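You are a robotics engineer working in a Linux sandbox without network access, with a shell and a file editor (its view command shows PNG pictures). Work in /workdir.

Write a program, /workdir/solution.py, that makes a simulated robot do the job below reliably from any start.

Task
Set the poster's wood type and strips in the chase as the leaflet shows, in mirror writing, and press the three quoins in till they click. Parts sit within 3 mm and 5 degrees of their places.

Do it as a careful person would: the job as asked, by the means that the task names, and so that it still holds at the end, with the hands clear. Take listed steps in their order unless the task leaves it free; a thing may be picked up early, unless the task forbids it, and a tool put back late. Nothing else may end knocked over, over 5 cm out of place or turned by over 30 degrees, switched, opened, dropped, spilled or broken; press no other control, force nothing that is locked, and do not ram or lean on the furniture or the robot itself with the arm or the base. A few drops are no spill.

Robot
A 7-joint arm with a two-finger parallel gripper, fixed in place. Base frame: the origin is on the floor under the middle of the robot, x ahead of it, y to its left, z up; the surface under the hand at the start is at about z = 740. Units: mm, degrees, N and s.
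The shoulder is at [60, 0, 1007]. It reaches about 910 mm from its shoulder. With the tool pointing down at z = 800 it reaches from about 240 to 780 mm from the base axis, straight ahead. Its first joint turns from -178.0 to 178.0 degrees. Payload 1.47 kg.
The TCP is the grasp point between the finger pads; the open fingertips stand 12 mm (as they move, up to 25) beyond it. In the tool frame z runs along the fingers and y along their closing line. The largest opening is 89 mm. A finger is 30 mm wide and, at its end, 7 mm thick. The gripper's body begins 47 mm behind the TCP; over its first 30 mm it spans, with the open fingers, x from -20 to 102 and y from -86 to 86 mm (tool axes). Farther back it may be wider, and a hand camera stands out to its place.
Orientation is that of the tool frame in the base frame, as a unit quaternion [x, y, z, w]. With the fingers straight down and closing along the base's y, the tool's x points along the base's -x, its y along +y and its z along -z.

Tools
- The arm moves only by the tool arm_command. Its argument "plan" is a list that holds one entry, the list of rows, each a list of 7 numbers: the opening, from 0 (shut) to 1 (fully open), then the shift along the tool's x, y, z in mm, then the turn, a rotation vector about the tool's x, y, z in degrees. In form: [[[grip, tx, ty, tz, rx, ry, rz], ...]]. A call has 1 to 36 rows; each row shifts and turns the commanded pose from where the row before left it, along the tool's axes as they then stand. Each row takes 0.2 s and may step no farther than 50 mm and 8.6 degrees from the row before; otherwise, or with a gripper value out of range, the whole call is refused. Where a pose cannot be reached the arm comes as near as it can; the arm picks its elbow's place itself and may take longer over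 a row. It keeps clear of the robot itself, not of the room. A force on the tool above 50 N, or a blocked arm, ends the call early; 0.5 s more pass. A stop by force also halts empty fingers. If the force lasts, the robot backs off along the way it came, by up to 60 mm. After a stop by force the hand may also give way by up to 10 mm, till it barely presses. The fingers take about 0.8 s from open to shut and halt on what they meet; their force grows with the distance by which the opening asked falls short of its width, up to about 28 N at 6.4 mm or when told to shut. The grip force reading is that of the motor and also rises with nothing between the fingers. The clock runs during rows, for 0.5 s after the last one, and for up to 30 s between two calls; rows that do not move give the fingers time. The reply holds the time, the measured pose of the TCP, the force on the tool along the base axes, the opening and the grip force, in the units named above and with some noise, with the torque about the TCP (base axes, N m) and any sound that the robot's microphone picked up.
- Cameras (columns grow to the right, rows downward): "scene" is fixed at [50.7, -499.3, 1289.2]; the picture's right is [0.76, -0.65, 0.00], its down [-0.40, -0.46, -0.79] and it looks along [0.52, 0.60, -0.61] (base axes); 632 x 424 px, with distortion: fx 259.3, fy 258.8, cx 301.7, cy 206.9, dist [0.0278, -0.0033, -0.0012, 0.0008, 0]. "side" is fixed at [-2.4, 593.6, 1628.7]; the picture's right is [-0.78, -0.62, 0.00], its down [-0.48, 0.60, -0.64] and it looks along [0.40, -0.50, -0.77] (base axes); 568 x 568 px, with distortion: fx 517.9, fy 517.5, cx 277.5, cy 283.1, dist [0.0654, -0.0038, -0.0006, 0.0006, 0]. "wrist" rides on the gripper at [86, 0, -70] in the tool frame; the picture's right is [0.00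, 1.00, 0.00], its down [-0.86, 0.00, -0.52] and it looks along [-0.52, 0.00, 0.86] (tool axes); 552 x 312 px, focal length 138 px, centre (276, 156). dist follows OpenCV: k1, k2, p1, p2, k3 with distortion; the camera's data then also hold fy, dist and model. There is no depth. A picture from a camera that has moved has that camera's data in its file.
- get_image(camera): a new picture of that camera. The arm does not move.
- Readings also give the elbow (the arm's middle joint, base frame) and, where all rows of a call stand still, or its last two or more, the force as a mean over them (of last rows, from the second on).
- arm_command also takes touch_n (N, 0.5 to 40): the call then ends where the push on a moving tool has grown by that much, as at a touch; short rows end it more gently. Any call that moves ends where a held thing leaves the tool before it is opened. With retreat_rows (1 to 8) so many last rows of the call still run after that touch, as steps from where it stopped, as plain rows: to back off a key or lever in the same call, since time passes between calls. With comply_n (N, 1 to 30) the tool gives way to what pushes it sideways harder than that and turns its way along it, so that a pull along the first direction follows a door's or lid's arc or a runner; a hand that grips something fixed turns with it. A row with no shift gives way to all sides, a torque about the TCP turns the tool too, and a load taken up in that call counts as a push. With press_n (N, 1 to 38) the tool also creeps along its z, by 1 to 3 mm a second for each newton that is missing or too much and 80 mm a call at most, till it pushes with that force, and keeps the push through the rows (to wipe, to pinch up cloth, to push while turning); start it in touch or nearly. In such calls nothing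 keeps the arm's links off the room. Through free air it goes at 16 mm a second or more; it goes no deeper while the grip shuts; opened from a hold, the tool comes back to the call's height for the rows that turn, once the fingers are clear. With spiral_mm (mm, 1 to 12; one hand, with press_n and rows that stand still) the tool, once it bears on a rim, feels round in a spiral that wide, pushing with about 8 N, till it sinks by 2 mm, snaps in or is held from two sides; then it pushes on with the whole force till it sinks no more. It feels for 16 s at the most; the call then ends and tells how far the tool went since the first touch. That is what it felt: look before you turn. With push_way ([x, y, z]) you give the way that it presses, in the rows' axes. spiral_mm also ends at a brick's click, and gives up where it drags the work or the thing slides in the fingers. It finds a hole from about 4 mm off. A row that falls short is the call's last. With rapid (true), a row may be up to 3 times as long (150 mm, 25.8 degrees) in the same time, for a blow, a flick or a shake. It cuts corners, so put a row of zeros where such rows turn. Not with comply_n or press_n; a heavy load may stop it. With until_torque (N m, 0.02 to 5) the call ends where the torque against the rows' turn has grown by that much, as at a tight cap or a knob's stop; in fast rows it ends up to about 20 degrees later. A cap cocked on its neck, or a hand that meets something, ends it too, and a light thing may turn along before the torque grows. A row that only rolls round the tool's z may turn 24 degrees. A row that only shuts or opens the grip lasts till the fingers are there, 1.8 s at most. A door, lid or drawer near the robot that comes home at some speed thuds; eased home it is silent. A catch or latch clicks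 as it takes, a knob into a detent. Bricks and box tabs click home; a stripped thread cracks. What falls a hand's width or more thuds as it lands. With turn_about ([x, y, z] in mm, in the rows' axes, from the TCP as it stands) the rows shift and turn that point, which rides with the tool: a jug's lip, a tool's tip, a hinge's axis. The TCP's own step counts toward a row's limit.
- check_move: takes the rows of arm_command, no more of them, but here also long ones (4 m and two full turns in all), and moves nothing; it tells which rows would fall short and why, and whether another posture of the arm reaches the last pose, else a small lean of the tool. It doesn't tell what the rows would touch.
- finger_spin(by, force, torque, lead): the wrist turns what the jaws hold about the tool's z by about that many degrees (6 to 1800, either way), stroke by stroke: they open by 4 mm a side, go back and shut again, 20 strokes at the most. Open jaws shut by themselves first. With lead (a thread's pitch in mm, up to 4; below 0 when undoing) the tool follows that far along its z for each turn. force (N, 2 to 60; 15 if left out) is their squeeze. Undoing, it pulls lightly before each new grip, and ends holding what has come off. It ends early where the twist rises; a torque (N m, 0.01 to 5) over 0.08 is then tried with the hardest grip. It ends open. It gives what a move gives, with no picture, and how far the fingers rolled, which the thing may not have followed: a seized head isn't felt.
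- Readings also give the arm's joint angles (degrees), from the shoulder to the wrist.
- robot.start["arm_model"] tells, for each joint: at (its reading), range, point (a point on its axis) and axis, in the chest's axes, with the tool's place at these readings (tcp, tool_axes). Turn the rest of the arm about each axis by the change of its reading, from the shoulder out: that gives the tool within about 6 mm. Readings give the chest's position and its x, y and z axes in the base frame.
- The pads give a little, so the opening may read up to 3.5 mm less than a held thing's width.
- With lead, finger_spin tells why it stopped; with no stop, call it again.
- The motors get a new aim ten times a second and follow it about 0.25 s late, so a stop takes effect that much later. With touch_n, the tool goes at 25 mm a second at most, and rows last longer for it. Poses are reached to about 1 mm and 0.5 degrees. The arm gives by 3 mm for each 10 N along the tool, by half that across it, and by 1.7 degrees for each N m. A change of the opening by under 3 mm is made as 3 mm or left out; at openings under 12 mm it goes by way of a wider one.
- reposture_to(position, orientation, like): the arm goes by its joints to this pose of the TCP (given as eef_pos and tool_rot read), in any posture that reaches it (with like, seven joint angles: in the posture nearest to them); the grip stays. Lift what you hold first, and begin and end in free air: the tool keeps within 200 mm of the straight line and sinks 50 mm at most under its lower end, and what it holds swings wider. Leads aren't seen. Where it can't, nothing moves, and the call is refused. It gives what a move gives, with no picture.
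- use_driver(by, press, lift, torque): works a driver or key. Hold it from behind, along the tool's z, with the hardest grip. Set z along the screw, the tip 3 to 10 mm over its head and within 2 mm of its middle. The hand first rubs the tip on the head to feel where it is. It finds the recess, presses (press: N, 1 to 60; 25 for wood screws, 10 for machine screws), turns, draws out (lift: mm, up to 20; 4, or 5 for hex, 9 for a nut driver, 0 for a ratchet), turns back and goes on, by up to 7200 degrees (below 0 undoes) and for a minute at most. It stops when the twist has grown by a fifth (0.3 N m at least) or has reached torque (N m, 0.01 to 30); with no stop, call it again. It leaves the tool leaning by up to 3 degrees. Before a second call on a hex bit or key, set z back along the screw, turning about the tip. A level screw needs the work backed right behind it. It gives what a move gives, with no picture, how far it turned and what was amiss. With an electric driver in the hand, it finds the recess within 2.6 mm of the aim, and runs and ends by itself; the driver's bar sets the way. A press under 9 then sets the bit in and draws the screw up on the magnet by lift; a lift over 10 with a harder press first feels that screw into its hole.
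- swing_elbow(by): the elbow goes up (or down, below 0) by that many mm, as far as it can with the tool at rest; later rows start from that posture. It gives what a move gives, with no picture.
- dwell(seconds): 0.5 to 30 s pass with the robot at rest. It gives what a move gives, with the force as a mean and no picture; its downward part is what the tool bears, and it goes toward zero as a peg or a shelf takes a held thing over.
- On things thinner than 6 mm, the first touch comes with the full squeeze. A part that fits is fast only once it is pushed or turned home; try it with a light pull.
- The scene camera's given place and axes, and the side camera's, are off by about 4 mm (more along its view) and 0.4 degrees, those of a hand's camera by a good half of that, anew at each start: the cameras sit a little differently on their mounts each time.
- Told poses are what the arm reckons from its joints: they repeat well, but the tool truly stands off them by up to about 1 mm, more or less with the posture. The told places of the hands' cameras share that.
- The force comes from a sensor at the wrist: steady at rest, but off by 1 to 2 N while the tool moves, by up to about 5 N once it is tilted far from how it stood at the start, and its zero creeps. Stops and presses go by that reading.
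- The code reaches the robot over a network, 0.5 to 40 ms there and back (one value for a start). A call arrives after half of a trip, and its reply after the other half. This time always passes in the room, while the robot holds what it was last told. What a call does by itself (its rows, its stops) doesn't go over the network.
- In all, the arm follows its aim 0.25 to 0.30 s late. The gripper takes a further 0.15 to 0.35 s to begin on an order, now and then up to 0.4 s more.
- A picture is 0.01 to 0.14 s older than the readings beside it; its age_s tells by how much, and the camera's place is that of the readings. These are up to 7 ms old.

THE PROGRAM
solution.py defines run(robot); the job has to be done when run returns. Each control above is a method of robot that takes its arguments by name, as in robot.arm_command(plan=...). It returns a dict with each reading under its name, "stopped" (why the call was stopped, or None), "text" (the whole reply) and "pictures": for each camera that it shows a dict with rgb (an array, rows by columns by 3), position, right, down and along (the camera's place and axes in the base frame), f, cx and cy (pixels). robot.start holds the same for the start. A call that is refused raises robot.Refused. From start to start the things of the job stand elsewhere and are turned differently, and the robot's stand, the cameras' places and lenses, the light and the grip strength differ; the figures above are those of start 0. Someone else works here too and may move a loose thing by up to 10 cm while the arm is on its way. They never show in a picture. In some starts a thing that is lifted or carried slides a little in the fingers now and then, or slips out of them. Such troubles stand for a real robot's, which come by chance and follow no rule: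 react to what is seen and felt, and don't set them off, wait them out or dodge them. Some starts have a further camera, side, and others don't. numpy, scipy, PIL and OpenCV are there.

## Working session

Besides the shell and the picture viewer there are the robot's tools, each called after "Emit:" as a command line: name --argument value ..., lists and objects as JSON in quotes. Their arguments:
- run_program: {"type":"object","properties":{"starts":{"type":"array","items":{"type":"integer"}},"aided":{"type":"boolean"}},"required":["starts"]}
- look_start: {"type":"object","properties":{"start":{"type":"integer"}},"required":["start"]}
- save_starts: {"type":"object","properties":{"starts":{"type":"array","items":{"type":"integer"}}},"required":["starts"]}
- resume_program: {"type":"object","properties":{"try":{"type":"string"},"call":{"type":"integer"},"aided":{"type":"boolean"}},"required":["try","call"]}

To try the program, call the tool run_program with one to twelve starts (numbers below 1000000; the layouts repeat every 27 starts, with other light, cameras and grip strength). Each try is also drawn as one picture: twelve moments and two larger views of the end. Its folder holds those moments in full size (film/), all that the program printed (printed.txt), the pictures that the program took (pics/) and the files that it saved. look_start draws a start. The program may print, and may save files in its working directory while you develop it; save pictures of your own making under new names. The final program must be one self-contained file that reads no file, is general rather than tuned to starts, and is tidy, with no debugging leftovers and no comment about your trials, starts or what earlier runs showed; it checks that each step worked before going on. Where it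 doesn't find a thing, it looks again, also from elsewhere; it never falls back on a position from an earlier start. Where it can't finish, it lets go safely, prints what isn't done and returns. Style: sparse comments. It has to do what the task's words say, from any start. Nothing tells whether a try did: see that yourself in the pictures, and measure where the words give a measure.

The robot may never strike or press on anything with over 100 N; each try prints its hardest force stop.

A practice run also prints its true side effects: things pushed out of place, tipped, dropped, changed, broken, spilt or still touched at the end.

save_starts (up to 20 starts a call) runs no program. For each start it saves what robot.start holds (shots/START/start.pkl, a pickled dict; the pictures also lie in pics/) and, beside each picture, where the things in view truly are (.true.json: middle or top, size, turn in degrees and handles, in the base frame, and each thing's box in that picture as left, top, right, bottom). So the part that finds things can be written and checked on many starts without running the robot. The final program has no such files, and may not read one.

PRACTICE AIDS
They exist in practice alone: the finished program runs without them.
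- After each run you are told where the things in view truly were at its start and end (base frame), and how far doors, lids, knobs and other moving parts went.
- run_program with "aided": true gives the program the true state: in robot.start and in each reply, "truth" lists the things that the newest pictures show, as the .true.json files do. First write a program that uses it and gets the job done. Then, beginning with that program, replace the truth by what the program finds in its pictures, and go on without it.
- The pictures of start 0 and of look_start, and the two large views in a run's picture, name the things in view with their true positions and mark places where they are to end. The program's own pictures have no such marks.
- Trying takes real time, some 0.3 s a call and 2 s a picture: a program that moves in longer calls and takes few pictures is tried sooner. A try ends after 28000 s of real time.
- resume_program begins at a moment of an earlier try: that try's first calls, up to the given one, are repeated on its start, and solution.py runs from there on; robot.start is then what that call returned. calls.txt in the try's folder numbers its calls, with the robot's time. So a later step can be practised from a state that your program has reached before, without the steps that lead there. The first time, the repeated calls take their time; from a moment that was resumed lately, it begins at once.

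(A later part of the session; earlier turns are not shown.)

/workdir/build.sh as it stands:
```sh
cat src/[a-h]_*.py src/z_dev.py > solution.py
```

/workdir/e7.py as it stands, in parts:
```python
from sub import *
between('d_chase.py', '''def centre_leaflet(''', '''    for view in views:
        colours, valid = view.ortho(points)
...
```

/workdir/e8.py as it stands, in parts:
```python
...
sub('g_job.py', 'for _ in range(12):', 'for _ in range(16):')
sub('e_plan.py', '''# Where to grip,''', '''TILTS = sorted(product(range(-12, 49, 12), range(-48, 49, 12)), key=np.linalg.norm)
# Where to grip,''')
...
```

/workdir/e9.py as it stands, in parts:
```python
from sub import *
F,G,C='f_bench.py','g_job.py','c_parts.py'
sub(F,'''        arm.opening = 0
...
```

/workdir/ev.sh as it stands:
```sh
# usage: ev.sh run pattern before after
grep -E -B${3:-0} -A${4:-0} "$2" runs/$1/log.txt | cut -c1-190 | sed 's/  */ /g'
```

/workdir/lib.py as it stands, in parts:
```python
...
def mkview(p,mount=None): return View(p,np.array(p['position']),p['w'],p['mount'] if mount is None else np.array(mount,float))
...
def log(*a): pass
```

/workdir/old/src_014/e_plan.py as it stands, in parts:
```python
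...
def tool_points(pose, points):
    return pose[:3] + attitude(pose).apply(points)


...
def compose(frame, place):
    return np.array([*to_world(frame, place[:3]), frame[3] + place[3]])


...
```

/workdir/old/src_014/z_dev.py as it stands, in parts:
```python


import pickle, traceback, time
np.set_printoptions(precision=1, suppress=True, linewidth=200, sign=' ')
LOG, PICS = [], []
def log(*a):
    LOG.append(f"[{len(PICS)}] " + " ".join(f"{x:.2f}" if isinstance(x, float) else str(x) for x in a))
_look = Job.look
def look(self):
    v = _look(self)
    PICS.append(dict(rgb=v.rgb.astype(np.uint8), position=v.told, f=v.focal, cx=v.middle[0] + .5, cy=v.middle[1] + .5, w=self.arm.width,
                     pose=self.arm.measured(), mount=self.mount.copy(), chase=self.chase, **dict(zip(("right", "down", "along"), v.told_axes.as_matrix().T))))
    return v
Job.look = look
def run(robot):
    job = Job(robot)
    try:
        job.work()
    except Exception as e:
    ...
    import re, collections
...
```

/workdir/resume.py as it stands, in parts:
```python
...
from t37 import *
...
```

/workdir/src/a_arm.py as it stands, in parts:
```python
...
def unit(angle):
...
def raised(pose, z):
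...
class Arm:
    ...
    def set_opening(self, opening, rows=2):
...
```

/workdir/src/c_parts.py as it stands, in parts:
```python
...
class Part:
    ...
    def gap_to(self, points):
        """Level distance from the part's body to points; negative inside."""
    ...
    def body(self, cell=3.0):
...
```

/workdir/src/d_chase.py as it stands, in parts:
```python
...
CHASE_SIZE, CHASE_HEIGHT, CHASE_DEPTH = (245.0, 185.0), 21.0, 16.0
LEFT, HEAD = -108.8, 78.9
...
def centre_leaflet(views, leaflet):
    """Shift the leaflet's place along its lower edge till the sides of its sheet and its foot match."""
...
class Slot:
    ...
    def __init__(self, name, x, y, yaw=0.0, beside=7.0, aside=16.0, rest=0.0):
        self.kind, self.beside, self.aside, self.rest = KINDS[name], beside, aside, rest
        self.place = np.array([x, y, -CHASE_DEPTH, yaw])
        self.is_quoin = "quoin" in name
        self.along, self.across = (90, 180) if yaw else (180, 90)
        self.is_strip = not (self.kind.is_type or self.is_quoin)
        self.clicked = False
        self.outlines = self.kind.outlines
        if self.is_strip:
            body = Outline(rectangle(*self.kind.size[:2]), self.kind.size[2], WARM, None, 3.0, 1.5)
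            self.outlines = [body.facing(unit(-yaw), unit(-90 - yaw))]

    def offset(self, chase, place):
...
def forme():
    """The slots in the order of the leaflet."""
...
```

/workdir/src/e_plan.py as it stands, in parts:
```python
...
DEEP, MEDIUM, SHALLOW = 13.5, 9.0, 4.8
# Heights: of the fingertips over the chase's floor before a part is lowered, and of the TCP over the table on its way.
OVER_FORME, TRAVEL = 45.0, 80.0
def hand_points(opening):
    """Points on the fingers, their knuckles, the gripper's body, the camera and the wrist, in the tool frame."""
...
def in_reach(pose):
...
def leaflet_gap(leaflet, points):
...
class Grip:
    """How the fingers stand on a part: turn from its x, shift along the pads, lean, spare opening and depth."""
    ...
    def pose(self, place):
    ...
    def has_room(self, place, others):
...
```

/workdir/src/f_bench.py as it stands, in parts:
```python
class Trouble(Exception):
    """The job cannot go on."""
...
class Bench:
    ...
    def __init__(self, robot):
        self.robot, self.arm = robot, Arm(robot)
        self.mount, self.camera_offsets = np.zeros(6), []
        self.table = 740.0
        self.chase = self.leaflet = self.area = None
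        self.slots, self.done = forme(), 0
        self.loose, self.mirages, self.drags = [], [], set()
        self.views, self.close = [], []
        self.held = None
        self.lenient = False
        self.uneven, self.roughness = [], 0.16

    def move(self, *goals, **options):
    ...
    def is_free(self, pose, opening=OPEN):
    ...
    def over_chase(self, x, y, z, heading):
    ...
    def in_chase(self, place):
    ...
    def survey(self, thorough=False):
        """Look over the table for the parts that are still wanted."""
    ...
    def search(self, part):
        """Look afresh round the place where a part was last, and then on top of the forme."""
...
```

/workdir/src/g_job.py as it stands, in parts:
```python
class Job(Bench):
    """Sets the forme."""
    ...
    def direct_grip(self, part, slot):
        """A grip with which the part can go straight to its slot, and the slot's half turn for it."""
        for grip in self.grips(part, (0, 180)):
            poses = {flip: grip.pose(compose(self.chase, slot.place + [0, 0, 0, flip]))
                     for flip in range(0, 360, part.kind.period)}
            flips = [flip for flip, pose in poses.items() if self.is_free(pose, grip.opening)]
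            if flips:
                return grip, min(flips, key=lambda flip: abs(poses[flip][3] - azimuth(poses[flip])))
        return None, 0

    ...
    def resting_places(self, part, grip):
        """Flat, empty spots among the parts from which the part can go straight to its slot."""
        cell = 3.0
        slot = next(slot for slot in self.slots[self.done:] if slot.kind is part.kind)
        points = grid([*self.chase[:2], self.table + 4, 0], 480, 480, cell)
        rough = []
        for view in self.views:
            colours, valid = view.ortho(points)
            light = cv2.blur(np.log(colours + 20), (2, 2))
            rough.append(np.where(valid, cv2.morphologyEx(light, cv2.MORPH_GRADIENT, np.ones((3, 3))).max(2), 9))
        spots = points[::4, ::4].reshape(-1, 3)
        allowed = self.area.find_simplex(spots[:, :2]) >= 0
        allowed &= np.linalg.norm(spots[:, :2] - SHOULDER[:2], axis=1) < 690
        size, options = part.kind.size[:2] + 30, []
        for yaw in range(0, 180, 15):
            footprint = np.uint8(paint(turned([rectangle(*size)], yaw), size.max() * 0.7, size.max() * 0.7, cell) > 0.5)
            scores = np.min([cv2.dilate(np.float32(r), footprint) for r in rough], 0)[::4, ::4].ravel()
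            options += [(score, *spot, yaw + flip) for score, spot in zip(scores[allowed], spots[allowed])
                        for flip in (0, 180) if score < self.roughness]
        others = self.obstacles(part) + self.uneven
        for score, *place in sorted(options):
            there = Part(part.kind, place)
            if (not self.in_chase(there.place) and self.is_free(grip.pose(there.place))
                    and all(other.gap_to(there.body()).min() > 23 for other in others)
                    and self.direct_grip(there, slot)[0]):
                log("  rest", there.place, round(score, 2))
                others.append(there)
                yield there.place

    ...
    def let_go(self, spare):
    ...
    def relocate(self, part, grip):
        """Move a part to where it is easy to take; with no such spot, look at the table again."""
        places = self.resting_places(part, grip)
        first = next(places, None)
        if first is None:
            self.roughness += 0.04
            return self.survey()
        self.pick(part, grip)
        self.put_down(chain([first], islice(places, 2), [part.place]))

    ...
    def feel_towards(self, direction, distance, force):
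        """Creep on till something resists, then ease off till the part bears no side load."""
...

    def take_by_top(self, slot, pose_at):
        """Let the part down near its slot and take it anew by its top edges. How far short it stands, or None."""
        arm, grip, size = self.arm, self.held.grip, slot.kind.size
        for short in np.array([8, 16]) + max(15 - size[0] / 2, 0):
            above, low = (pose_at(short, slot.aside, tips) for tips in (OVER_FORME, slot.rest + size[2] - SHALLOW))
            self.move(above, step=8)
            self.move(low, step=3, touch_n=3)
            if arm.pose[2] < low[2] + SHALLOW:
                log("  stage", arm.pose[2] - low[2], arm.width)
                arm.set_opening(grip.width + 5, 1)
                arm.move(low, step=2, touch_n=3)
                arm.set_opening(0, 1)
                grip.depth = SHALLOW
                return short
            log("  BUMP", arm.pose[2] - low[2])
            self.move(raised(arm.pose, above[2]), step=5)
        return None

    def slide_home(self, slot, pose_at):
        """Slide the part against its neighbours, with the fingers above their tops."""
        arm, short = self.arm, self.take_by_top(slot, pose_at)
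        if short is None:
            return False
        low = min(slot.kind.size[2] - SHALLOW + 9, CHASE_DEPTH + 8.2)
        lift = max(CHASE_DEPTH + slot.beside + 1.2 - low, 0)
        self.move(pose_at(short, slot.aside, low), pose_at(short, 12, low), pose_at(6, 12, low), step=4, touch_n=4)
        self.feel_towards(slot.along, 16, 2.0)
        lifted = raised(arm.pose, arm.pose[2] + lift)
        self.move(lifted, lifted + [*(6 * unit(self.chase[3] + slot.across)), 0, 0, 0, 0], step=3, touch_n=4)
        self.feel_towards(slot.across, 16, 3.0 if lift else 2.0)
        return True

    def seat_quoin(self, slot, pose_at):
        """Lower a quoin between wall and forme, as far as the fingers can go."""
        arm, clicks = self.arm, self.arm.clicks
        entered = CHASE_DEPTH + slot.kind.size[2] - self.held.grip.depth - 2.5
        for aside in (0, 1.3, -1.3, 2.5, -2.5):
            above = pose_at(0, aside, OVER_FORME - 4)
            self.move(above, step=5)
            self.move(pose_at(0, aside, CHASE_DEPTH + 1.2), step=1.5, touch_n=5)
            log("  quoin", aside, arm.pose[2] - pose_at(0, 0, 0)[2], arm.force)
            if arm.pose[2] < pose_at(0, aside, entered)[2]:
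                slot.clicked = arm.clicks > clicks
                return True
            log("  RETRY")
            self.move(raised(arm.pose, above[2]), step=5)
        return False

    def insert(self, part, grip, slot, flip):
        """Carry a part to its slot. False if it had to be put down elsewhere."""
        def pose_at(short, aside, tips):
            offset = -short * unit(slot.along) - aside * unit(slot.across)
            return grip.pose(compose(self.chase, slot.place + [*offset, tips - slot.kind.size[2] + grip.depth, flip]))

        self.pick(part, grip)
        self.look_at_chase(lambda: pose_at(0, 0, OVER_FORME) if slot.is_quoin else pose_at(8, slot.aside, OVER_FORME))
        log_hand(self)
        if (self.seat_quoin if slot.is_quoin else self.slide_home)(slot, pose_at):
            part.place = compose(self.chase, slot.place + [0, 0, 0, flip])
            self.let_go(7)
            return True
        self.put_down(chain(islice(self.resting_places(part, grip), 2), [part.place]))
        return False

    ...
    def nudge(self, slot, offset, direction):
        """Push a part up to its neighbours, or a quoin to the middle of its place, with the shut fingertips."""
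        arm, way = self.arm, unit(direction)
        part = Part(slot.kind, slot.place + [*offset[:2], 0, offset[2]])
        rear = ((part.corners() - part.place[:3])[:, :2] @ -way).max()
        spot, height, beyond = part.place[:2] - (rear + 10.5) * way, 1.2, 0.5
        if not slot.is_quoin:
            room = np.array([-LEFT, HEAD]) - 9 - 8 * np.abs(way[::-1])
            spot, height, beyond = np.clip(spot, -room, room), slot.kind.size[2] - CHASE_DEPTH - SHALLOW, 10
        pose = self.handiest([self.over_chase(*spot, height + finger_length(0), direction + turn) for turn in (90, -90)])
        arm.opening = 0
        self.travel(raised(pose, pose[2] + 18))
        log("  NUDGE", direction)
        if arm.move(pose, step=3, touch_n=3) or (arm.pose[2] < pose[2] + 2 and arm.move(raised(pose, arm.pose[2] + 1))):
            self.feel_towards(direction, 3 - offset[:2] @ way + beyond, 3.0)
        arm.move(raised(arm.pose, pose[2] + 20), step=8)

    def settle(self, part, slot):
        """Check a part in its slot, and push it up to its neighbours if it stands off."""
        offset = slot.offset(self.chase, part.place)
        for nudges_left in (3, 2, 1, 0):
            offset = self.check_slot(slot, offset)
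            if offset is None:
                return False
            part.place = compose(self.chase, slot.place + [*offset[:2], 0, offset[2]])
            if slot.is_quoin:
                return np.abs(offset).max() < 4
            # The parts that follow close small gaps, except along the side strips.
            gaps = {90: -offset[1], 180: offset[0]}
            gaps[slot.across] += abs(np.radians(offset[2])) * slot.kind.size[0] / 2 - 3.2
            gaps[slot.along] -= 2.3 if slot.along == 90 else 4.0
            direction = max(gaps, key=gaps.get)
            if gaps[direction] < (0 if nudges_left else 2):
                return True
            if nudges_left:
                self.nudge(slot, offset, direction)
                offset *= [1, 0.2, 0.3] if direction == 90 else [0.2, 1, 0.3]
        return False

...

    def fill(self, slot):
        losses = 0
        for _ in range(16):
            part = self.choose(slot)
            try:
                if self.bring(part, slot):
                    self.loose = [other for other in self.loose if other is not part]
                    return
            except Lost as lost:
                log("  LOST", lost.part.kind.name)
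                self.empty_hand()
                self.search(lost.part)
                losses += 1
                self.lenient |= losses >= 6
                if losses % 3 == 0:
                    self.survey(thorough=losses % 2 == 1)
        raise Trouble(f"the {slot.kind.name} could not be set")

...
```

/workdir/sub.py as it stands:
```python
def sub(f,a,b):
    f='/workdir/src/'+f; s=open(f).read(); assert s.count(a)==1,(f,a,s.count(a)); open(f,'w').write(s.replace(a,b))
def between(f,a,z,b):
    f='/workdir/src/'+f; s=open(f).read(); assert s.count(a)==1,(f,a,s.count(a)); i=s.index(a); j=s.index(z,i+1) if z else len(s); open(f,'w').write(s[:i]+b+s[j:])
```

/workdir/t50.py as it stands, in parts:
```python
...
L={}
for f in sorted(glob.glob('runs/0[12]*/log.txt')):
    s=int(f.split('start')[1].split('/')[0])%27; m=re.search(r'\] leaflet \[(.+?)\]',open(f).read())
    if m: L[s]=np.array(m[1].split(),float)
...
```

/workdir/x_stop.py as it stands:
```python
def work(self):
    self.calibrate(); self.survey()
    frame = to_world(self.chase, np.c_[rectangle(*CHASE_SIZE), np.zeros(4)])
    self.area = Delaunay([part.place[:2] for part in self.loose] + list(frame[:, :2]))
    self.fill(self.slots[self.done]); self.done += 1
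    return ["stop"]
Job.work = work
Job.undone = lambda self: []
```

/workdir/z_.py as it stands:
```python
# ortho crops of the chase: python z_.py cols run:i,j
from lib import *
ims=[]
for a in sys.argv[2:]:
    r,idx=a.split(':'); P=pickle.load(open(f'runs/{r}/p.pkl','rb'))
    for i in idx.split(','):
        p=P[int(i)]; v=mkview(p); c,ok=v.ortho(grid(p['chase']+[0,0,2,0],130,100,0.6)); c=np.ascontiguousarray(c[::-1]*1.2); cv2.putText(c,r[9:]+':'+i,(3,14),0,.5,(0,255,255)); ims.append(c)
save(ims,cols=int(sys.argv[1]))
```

Emit:
resume_program --try "028_start96" --call 467

```text
start 96: the program ran to its end; ended at 722 s after 7 calls; force stops 0; side effects: none; picture: runs/029_start96/film.png
truly, at the start (base frame, mm): poster chase middle [556.0, 131.0, 750.0], turned -157.0 degrees; poster letter o block middle [675.0, 396.0, 756.0], turned -162.0 degrees; poster letter p block middle [518.0, 415.0, 756.0], turned -86.0 degrees; poster letter e block middle [543.0, 363.0, 756.0], turned 3.0 degrees; poster letter n block middle [498.0, 562.0, 752.0], turned -91.0 degrees; hare cut block middle [575.0, 509.0, 756.0], turned 93.0 degrees; poster letter s block middle [518.0, 490.0, 756.0], turned -88.0 degrees; poster letter t block middle [450.0, 310.0, 756.0], turned 99.0 degrees; poster letter u block middle [458.0, 505.0, 756.0], turned -135.0 degrees; poster letter d block middle [617.0, 345.0, 756.0], turned -172.0 degrees; poster letter i block middle [494.0, 354.0, 756.0], turned -89.0 degrees; poster letter o block middle [676.0, 332.0, 756.0], turned 159.0 degrees; long furniture strip middle [784.0, -219.0, 748.0], turned 84.0 degrees; long furniture strip middle [511.0, -183.0, 752.0], turned -86.0 degrees; dark furniture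 strip middle [663.0, -207.0, 752.0], turned 77.0 degrees; dark furniture strip middle [470.0, -141.0, 752.0], turned -88.0 degrees
truly, at the end (base frame, mm): poster chase middle [556.0, 131.0, 750.0], turned -157.0 degrees; poster letter o block middle [622.0, 169.0, 757.0], turned 23.0 degrees; poster letter p block middle [550.0, 84.0, 757.0], turned -157.0 degrees; poster letter e block middle [574.0, 94.0, 757.0], turned -157.0 degrees; poster letter n block middle [600.0, 106.0, 757.0], turned -157.0 degrees; hare cut block middle [635.0, 121.0, 757.0], turned -157.0 degrees; poster letter s block middle [500.0, 117.0, 757.0], turned -157.0 degrees; poster letter t block middle [527.0, 128.0, 757.0], turned -157.0 degrees; poster letter u block middle [553.0, 140.0, 757.0], turned -157.0 degrees; poster letter d block middle [580.0, 152.0, 757.0], turned -157.0 degrees; poster letter i block middle [601.0, 160.0, 757.0], turned -157.0 degrees; poster letter o block middle [521.0, 72.0, 757.0], turned -157.0 degrees; long furniture strip middle [784.0, -219.0, 748.0], turned 84.0 degrees; long furniture strip middle [592.0, 70.0, 753.0], turned 23.0 degrees; dark furniture strip middle [652.0, 162.0, 753.0], turned 113.0 degrees; dark furniture strip middle [470.0, -141.0, 752.0], turned -88.0 degrees
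[549.2, 167.7, 793.5] [0.2, -0.1, 0.4] 10.0 None
[549.2, 167.8, 793.7] [0.2, -0.1, 0.8] 17.0 None
[549.4, 167.7, 816.4] [0.1, -0.2, 0.3] 17.0 None
[549.4, 168.0, 856.3] [-0.1, -0.2, 0.4] 88.8 None
```

View /workdir/runs/029_start96/rel.png

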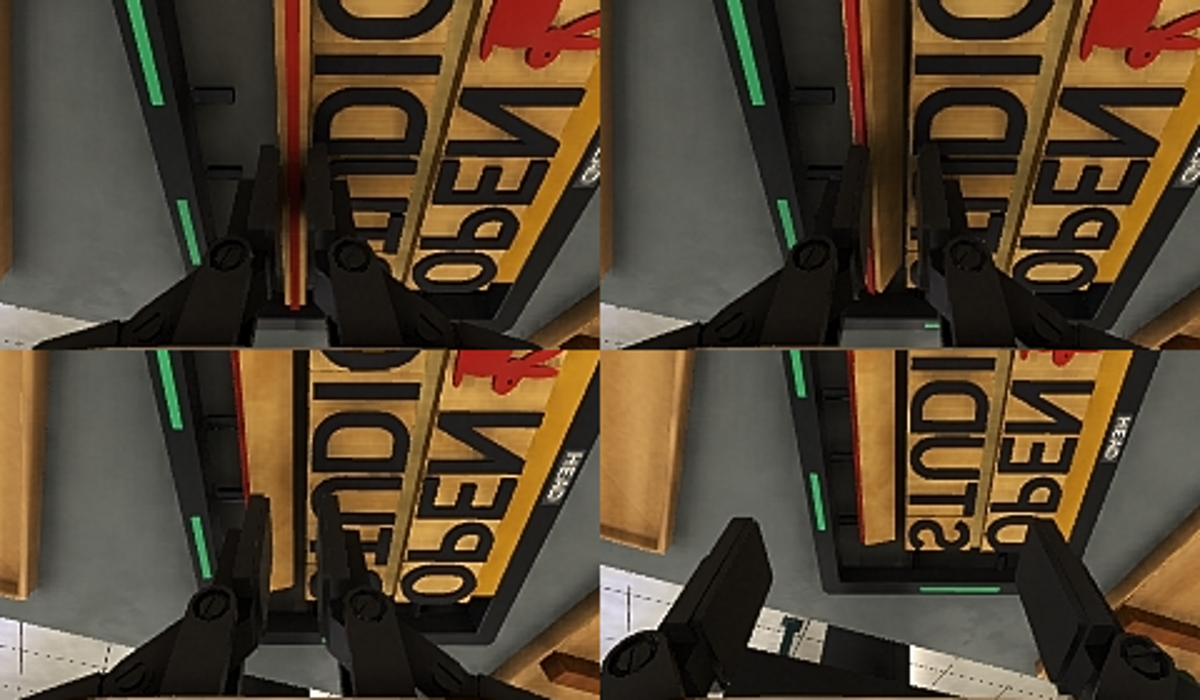

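```bash
cd /workdir && cp -r src old/src_028 && cat > e10.py <<'E'
from sub import *
F,G,D,P='f_bench.py','g_job.py','d_chase.py','e_plan.py'
sub(D,'''        self.is_strip = not (self.kind.is_type or self.is_quoin)
''','''        self.is_strip = not (self.kind.is_type or self.is_quoin)
        self.is_narrow = self.kind.size[1] < 12
''')
sub(P,'''# Heights: of''','''# A narrow strip is slid home by the last bit of its end, with the fingers' middle this far beyond the line of type.
END_HOLD, BEYOND_LINE = 12.0, 20.3
# Heights: of''')
between(G,'''            poses = {flip: grip.pose(compose(self.chase, slot.place + [0, 0, 0, flip]))''','''            if flips:''','''            poses = {flip: grip.pose(compose(self.chase, slot.place + [0, 0, 0, flip]))
                     for flip in range(0, 360, part.kind.period)}
            to_end = slot.is_narrow * (part.kind.size[0] / 2 + BEYOND_LINE) * np.r_[unit(self.chase[3]), 0, 0, 0, 0]
            flips = [flip for flip, pose in poses.items()
                     if self.is_free(pose, grip.opening) and self.is_free(pose + to_end, grip.opening)]
''')
# resting places
sub(G,'if score < self.roughness]','if score < 0.16 + 0.05 * self.crowding]')
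sub(G,'''            if (not self.in_chase(there.place) and self.is_free(grip.pose(there.place))
                    and all(other.gap_to(there.body()).min() > 23 for other in others)
                    and self.direct_grip(there, slot)[0]):''','''            if ((slot is self.slots[self.done] or not self.in_chase(there.place)) and self.is_free(grip.pose(there.place))
                    and all(other.gap_to(there.body()).min() > max(23 - 4 * self.crowding, 10) for other in others)
                    and grip.has_room(there.place, others) and self.direct_grip(there, slot)[0]):''')
sub(G,'''            self.roughness += 0.04
            return self.survey()
''','''            self.crowding += 1
            return self.survey()
''')
sub(G,'''    def fill(self, slot):
        losses = 0
''','''    def fill(self, slot):
        losses = self.crowding = 0
''')
sub(F,'self.uneven, self.roughness = [], 0.16','self.uneven, self.crowding = [], 0')
between(G,'    def take_by_top(','    def seat_quoin(','''    def take_by_top(self, slot, pose_at):
        """Let the part down near its slot and take it anew by its top edges. How far short it stands, or None."""
        arm, grip, size = self.arm, self.held.grip, slot.kind.size
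        for short in [BEYOND_LINE - 15 + END_HOLD] if slot.is_narrow else np.array([8, 16]) + max(15 - size[0] / 2, 0):
            above, low = (pose_at(short, slot.aside, tips) for tips in (OVER_FORME, slot.rest + size[2] - SHALLOW))
            self.move(above, step=8)
            self.move(low, step=3, touch_n=3)
            if arm.pose[2] < low[2] + SHALLOW:
                log("  stage", arm.pose[2] - low[2], arm.width)
                arm.set_opening(grip.width + 5, 1)
                arm.move(low, step=2, touch_n=3)
                grip.depth = SHALLOW
                if slot.is_narrow:
                    grip.shift = np.copysign(size[0] / 2 + 15 - END_HOLD, unit(low[3]) @ unit(self.chase[3]))
                    arm.move(pose_at(short, slot.aside, size[2] - SHALLOW), step=5, touch_n=4)
                arm.set_opening(0, 1)
                return short
            log("  BUMP", arm.pose[2] - low[2])
            self.move(raised(arm.pose, above[2]), step=5)
        return None

    def slide_home(self, slot, pose_at):
        """Slide the part against its neighbours. How far short of its slot it ends, or None."""
        arm, short = self.arm, self.take_by_top(slot, pose_at)
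        if short is None:
            return None
        if slot.is_narrow:
            low = slot.kind.size[2] - SHALLOW + 0.8
            self.move(pose_at(short, slot.aside, low), pose_at(short, 6, low), step=3, touch_n=4)
            self.feel_towards(slot.across, 16, 2.0)
            return short
        low = min(slot.kind.size[2] - SHALLOW + 9, CHASE_DEPTH + 8.2)
        lift = max(CHASE_DEPTH + slot.beside + 1.2 - low, 0)
        self.move(pose_at(short, slot.aside, low), pose_at(short, 12, low), pose_at(6, 12, low), step=4, touch_n=4)
        self.feel_towards(slot.along, 16, 2.0)
        lifted = raised(arm.pose, arm.pose[2] + lift)
        self.move(lifted, lifted + [*(6 * unit(self.chase[3] + slot.across)), 0, 0, 0, 0], step=3, touch_n=4)
        self.feel_towards(slot.across, 16, 3.0 if lift else 2.0)
        return 0

''')
sub(G,'''as far as the fingers can go."""''','''as far as the fingers can go. None if it does not go in."""''')
sub(G,'''                slot.clicked = arm.clicks > clicks
                return True
''','''                slot.clicked = arm.clicks > clicks
                return 0
''')
sub(G,'''            self.move(raised(arm.pose, above[2]), step=5)
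        return False
''','''            self.move(raised(arm.pose, above[2]), step=5)
        return None
''')
sub(G,'''        if (self.seat_quoin if slot.is_quoin else self.slide_home)(slot, pose_at):
            part.place = compose(self.chase, slot.place + [0, 0, 0, flip])
            self.let_go(7)
''','''        short = (self.seat_quoin if slot.is_quoin else self.slide_home)(slot, pose_at)
        if short is not None:
            part.place = compose(self.chase, slot.place + [*(-short * unit(slot.along)), 0, flip])
            self.let_go(7)
''')
sub(G,'''            room = np.array([-LEFT, HEAD]) - 9''','''            spot -= (direction == slot.along) * max(16 - slot.kind.size[1] / 2, 0) * unit(slot.across)
            room = np.array([-LEFT, HEAD]) - 9''')
sub(G,'''            if gaps[direction] < (0 if nudges_left else 2):
                return True
''','''            if slot.is_narrow and offset[1] > 4:
                raise Trouble(f"the {slot.kind.name} has fallen over")
            if gaps[direction] < (0 if nudges_left else 2):
                return abs(offset[2]) < 12
''')
E
python e10.py && cat > t52.py <<'E'
from lib import *
import re
S={}
for f in sorted(glob.glob('runs/0[12]*/log.txt')):
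    s=int(f.split('start')[1].split('/')[0])%27; t=open(f).read(); m=re.search(r'\] leaflet \[(.+?)\]',t); c=re.search(r'\] chase \[(.+?)\]',t)
    if m and c: S[s]=(np.array(c[1].split(),float),np.array(m[1].split(),float),f)
b=Job.__new__(Job); b.held=None
for s,(b.chase,b.leaflet,f) in sorted(S.items()):
    try: P=pickle.load(open(f.replace('log.txt','p.pkl'),'rb')); b.leaflet=centre_leaflet([mkview(p) for p in P[7:14]],b.leaflet)
    except Exception as e: pass
    out=[]
    for slot in forme():
        if slot.is_narrow:
            g=Grip(slot.kind,0); r=[]
            for flip in (0,180):
                ps=[g.pose(compose(b.chase,slot.place+[dx,0,0,flip])) for dx in (0,101.3)]
                r.append(min(leaflet_gap(b.leaflet,tool_points(p,hand_points(g.opening))) if in_reach(p) else -99 for p in ps))
            ps=[b.over_chase(x,slot.place[1]-12,20,t) for x in (98,) for t in (90,-90)]
            out+=[round(max(r)),round(max(leaflet_gap(b.leaflet,tool_points(p,hand_points(0))) if in_reach(p) else -99 for p in ps))]
    print(s,*out,end=' | ')
E
python t52.py; grep -n "is_narrow" src/*.py | wc -l
```

```text
0 185 256 173 242 | 1 88 95 48 53 | 2 89 96 50 55 | 3 120 107 79 64 | 4 122 111 167 192 | 5 91 207 103 216 | 6 174 247 165 236 | 7 89 203 103 215 | 8 121 110 168 155 | 9 65 51 87 71 | 10 140 257 146 261 | 11 163 152 209 196 | 12 101 217 142 217 | 13 88 204 127 202 | 14 120 109 166 153 | 15 126 236 146 253 | 17 122 112 168 157 | 18 132 208 130 203 | 19 100 216 109 223 | 20 143 216 134 205 | 21 108 114 69 73 | 22 124 156 171 200 | 23 183 194 141 150 | 24 122 111 168 155 | 25 126 122 172 166 | 26 68 83 69 81 | 6
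```

```bash
cd /workdir; sed -i 's/P\[7:14\]/P[7:16]/' t37.py; python resume.py 028_start92 46 7 x_stop.py && tail -14 solution.py | head -6
```

```text
    open("log.txt", "w").write("\n".join(LOG) + "\n"); pickle.dump(PICS, open("p.pkl", "wb"))

def calibrate(self):
    self.chase, self.mount, self.leaflet = np.array([435.72710247202417, 101.9173798304694, 760.4474487179488, 269.9658580879593]), np.array([1.0663151718405477, 2.095504240402417, -5.5843007414153005, -0.012998194980660294, -0.1432810380913282, 0.0049225705136797995]), np.array([668.4658006224573, 142.67789997204727, 739.4474487179488, -0.8178209812238055])
    self.table, self.done, self.camera_offsets = self.chase[2] - 21, 7, [np.array([0.6, -0.8, -0.6])] * 20
Bench.calibrate = calibrate
```

Emit:
resume_program --try "028_start92" --call 240 --aided true

```text
start 92: the program ran to its end; ended at 473 s after 51 calls; force stops 0; side effects: none; picture: runs/030_start92/film.png
truly, at the start (base frame, mm): poster chase middle [435.0, 102.0, 750.0], turned -90.0 degrees; poster letter o block middle [665.0, 460.0, 752.0], turned 117.0 degrees; poster letter p block middle [419.0, 413.0, 756.0], turned -86.0 degrees; poster letter e block middle [419.0, 338.0, 756.0], turned 89.0 degrees; poster letter n block middle [345.0, 488.0, 756.0], turned -94.0 degrees; hare cut block middle [493.0, 488.0, 756.0], turned -93.0 degrees; poster letter s block middle [407.0, 471.0, 756.0], turned -123.0 degrees; poster letter t block middle [345.0, 413.0, 756.0], turned 89.0 degrees; poster letter u block middle [481.0, 397.0, 756.0], turned 132.0 degrees; poster letter d block middle [521.0, 333.0, 756.0], turned -35.0 degrees; poster letter i block middle [345.0, 338.0, 756.0], turned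 -91.0 degrees; poster letter o block middle [592.0, 389.0, 756.0], turned -160.0 degrees; long furniture strip middle [599.0, -177.0, 752.0], turned -86.0 degrees; long furniture strip middle [425.0, -187.0, 752.0], turned -86.0 degrees; dark furniture strip middle [551.0, -180.0, 752.0], turned -88.0 degrees; dark furniture strip middle [378.0, -190.0, 752.0], turned -88.0 degrees
truly, at the end (base frame, mm): poster chase middle [435.0, 102.0, 750.0], turned -90.0 degrees; poster letter o block middle [665.0, 460.0, 752.0], turned 117.0 degrees; poster letter p block middle [476.0, 77.0, 757.0], turned -90.0 degrees; poster letter e block middle [476.0, 104.0, 757.0], turned -90.0 degrees; poster letter n block middle [476.0, 132.0, 757.0], turned -90.0 degrees; hare cut block middle [476.0, 170.0, 757.0], turned -90.0 degrees; poster letter s block middle [407.0, 471.0, 756.0], turned -123.0 degrees; poster letter t block middle [345.0, 413.0, 756.0], turned 89.0 degrees; poster letter u block middle [481.0, 397.0, 756.0], turned 132.0 degrees; poster letter d block middle [521.0, 333.0, 756.0], turned -35.0 degrees; poster letter i block middle [345.0, 338.0, 756.0], turned -91.0 degrees; poster letter o block middle [476.0, 47.0, 757.0], turned -90.0 degrees; long furniture strip middle [599.0, -177.0, 752.0], turned -86.0 degrees; long furniture strip middle [506.0, 110.0, 753.0], turned 90.0 degrees; dark furniture strip middle [551.0, -180.0, 752.0], turned -88.0 degrees; dark furniture strip middle [446.0, 202.0, 753.0], turned 0.0 degrees
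stop
7 u v yaw tilt z min [ 0.2 -0.1  0.2  0.   0. ] max [ 2.6  0.6  0.2  0.   0. ]
done 8 clicks 0 cpu 20 {'NUDGE': 1}
```

```bash
cd /workdir; cut -c1-140 runs/030_start92/log.txt | grep -v truth; python z_.py 3 030_start92:11,12,13
```

```text
[9|18] survey 9 missing []
[9|18] reglet [ 508.4 -182.1  743.4   93.3]
[11|22]   seen reglet [ 509.1 -182.4  743.4   93.6] 0.89 1.00 [ 0.6 -0.3  0.   0.3]
[11|25]   grip 180 0.00 (0, 0) 10 13.50 w 8.00 [-0.7  0.6 -0.9  0.1 -0.3  0. ]
[12|28]   hand [-0.   0.4] 0.20 1.00 8.00
[12|30]   stage 0.00 8.00
[12|38]   feel [-0.2 -0.9 -0.1  0.9] 2
[13|42]   set reglet [19.1 -2.8  0.4] 1.00
[13|43]   NUDGE 180
[13|48]   feel [ 0.1 -1.5 -0.3  0.9] 2
[14|51]   set reglet [ 0.8 -2.3  0.3] 1.00
```

View /workdir/v/a.png

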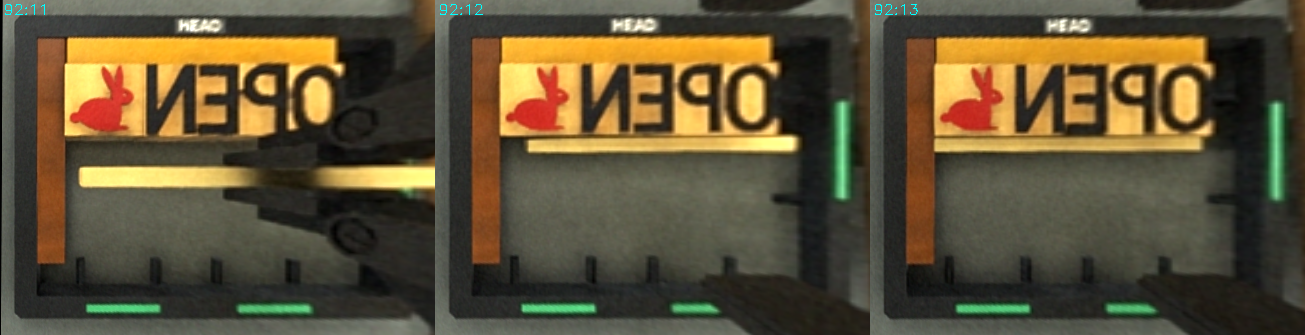

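```bash
cd /workdir && sh build.sh; sh ev.sh 028_start88 "RIVAL|MISSED|RECHASE" 1 1 | cut -c1-120; sh ev.sh 028_start93 "SLIP" 1 3 | cut -c1-120;  sh ev.sh 028_start53 "RECHASE|  rest|down" 0 0 | cut -c1-120
```

```text
[31|76] grip 180 0.00 (0, 0) 10 13.50 w 16.80 [ 0.3 -0.3 0.4 -0.1 0. -0.2]
[32|79] RECHASE 0.37
[34|83] hand [-6.9 -0.3] 0.10 1.00 16.80
--
[91|306] grip 180 0.00 (0, 0) 10 13.50 w 0.00 [ 0.7 -0.5 -0. 0.2 0.2 -0. ]
[91|306] MISSED
[91|308] LOST P
--
[110|423] seen long quoin [ 400.9 -135.3 758.1 -0.3] 0.72 0.65 [ -1.5 12.9 14.7 -90.3]
[110|423] RIVAL long quoin
[119|441] SURVEY 9 missing [] S:0.78 U:0.77
--
[121|445] seen long quoin [ 400. -131.9 739.3 0.5] 0.70 0.53 [ -1.5 17.2 -4. -89.5]
[121|445] RIVAL short quoin
[130|463] SURVEY 9 missing [] S:0.78 U:0.77
--
[132|469] seen long quoin [ 393. -132. 739.3 0.5] 0.71 0.68 [ -8.5 17. -4. -89.5]
[132|469] RIVAL short quoin
[139|485] POSTURE [112.8, -7.1, -77.4, 124.9, -8.2, 56.8, 6.4] [42.4, -1.5, -8.6, 125.1, -0.5, 56.3, 0.6] [-0.4 -0.5 -0.
--
[166|544] seen long quoin [ 362.5 -328.4 743.3 96.4] 0.80 0.78 [14.6 -0.9 0. 96.4]
[166|544] RIVAL short quoin
[173|560] POSTURE [110.0, -5.6, -74.9, 124.9, -6.5, 56.8, 5.0] [40.5, -1.6, -6.7, 125.3, -0.6, 56.2, 0.4] [-0.4 -1.1 -0.
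[55|298] STOP stopped in row 7: the held thing left the tool; the commanded pose is now the measured one 30.80
[55|298] SLIP 30.80 [525.4 98.9 795.8 -0.3 0. 0. ]
[55|298] LOST I
[56|304] SEARCH 1 [(array([ 525.4, 103.4, 743.6, 0. ]), np.float64(0.88))]
[56|304] I [ 525.4 103.4 743.6 0. ]
[19|47] RECHASE 0.39
--
[127|297] rest [ 205.1 472.2 744. 15. ] 0.47
--
[127|304] down [ 0. -0. 9. 0. -0. 0.]
[127|308] down [ 0. 0. 0.1 0. 0. 0. ]
--
[140|336] rest [ 301.1 580.2 744. 45. ] 0.53
--
[140|343] down [-0. 0. 11.3 0. -0. -0. ]
[140|347] down [ 0. 0. 4.4 0. 0. 0. ]
--
[153|375] rest [ 577.1 448.2 744. 45. ] 0.57
--
[153|382] down [ 0. -0. 9. -0. 0. 0.]
[153|386] down [ 0. 0. -0.1 0. 0. 0. ]
--
[166|414] rest [ 481.1 328.2 744. 75. ] 0.59
--
[166|421] down [ 0. 0. 8.7 0. -0. -0. ]
[166|421] rest [ 361.1 616.2 744. 45. ] 0.6
[166|424] down [ 0. 0. -4.1 0. 0. 0. ]
```

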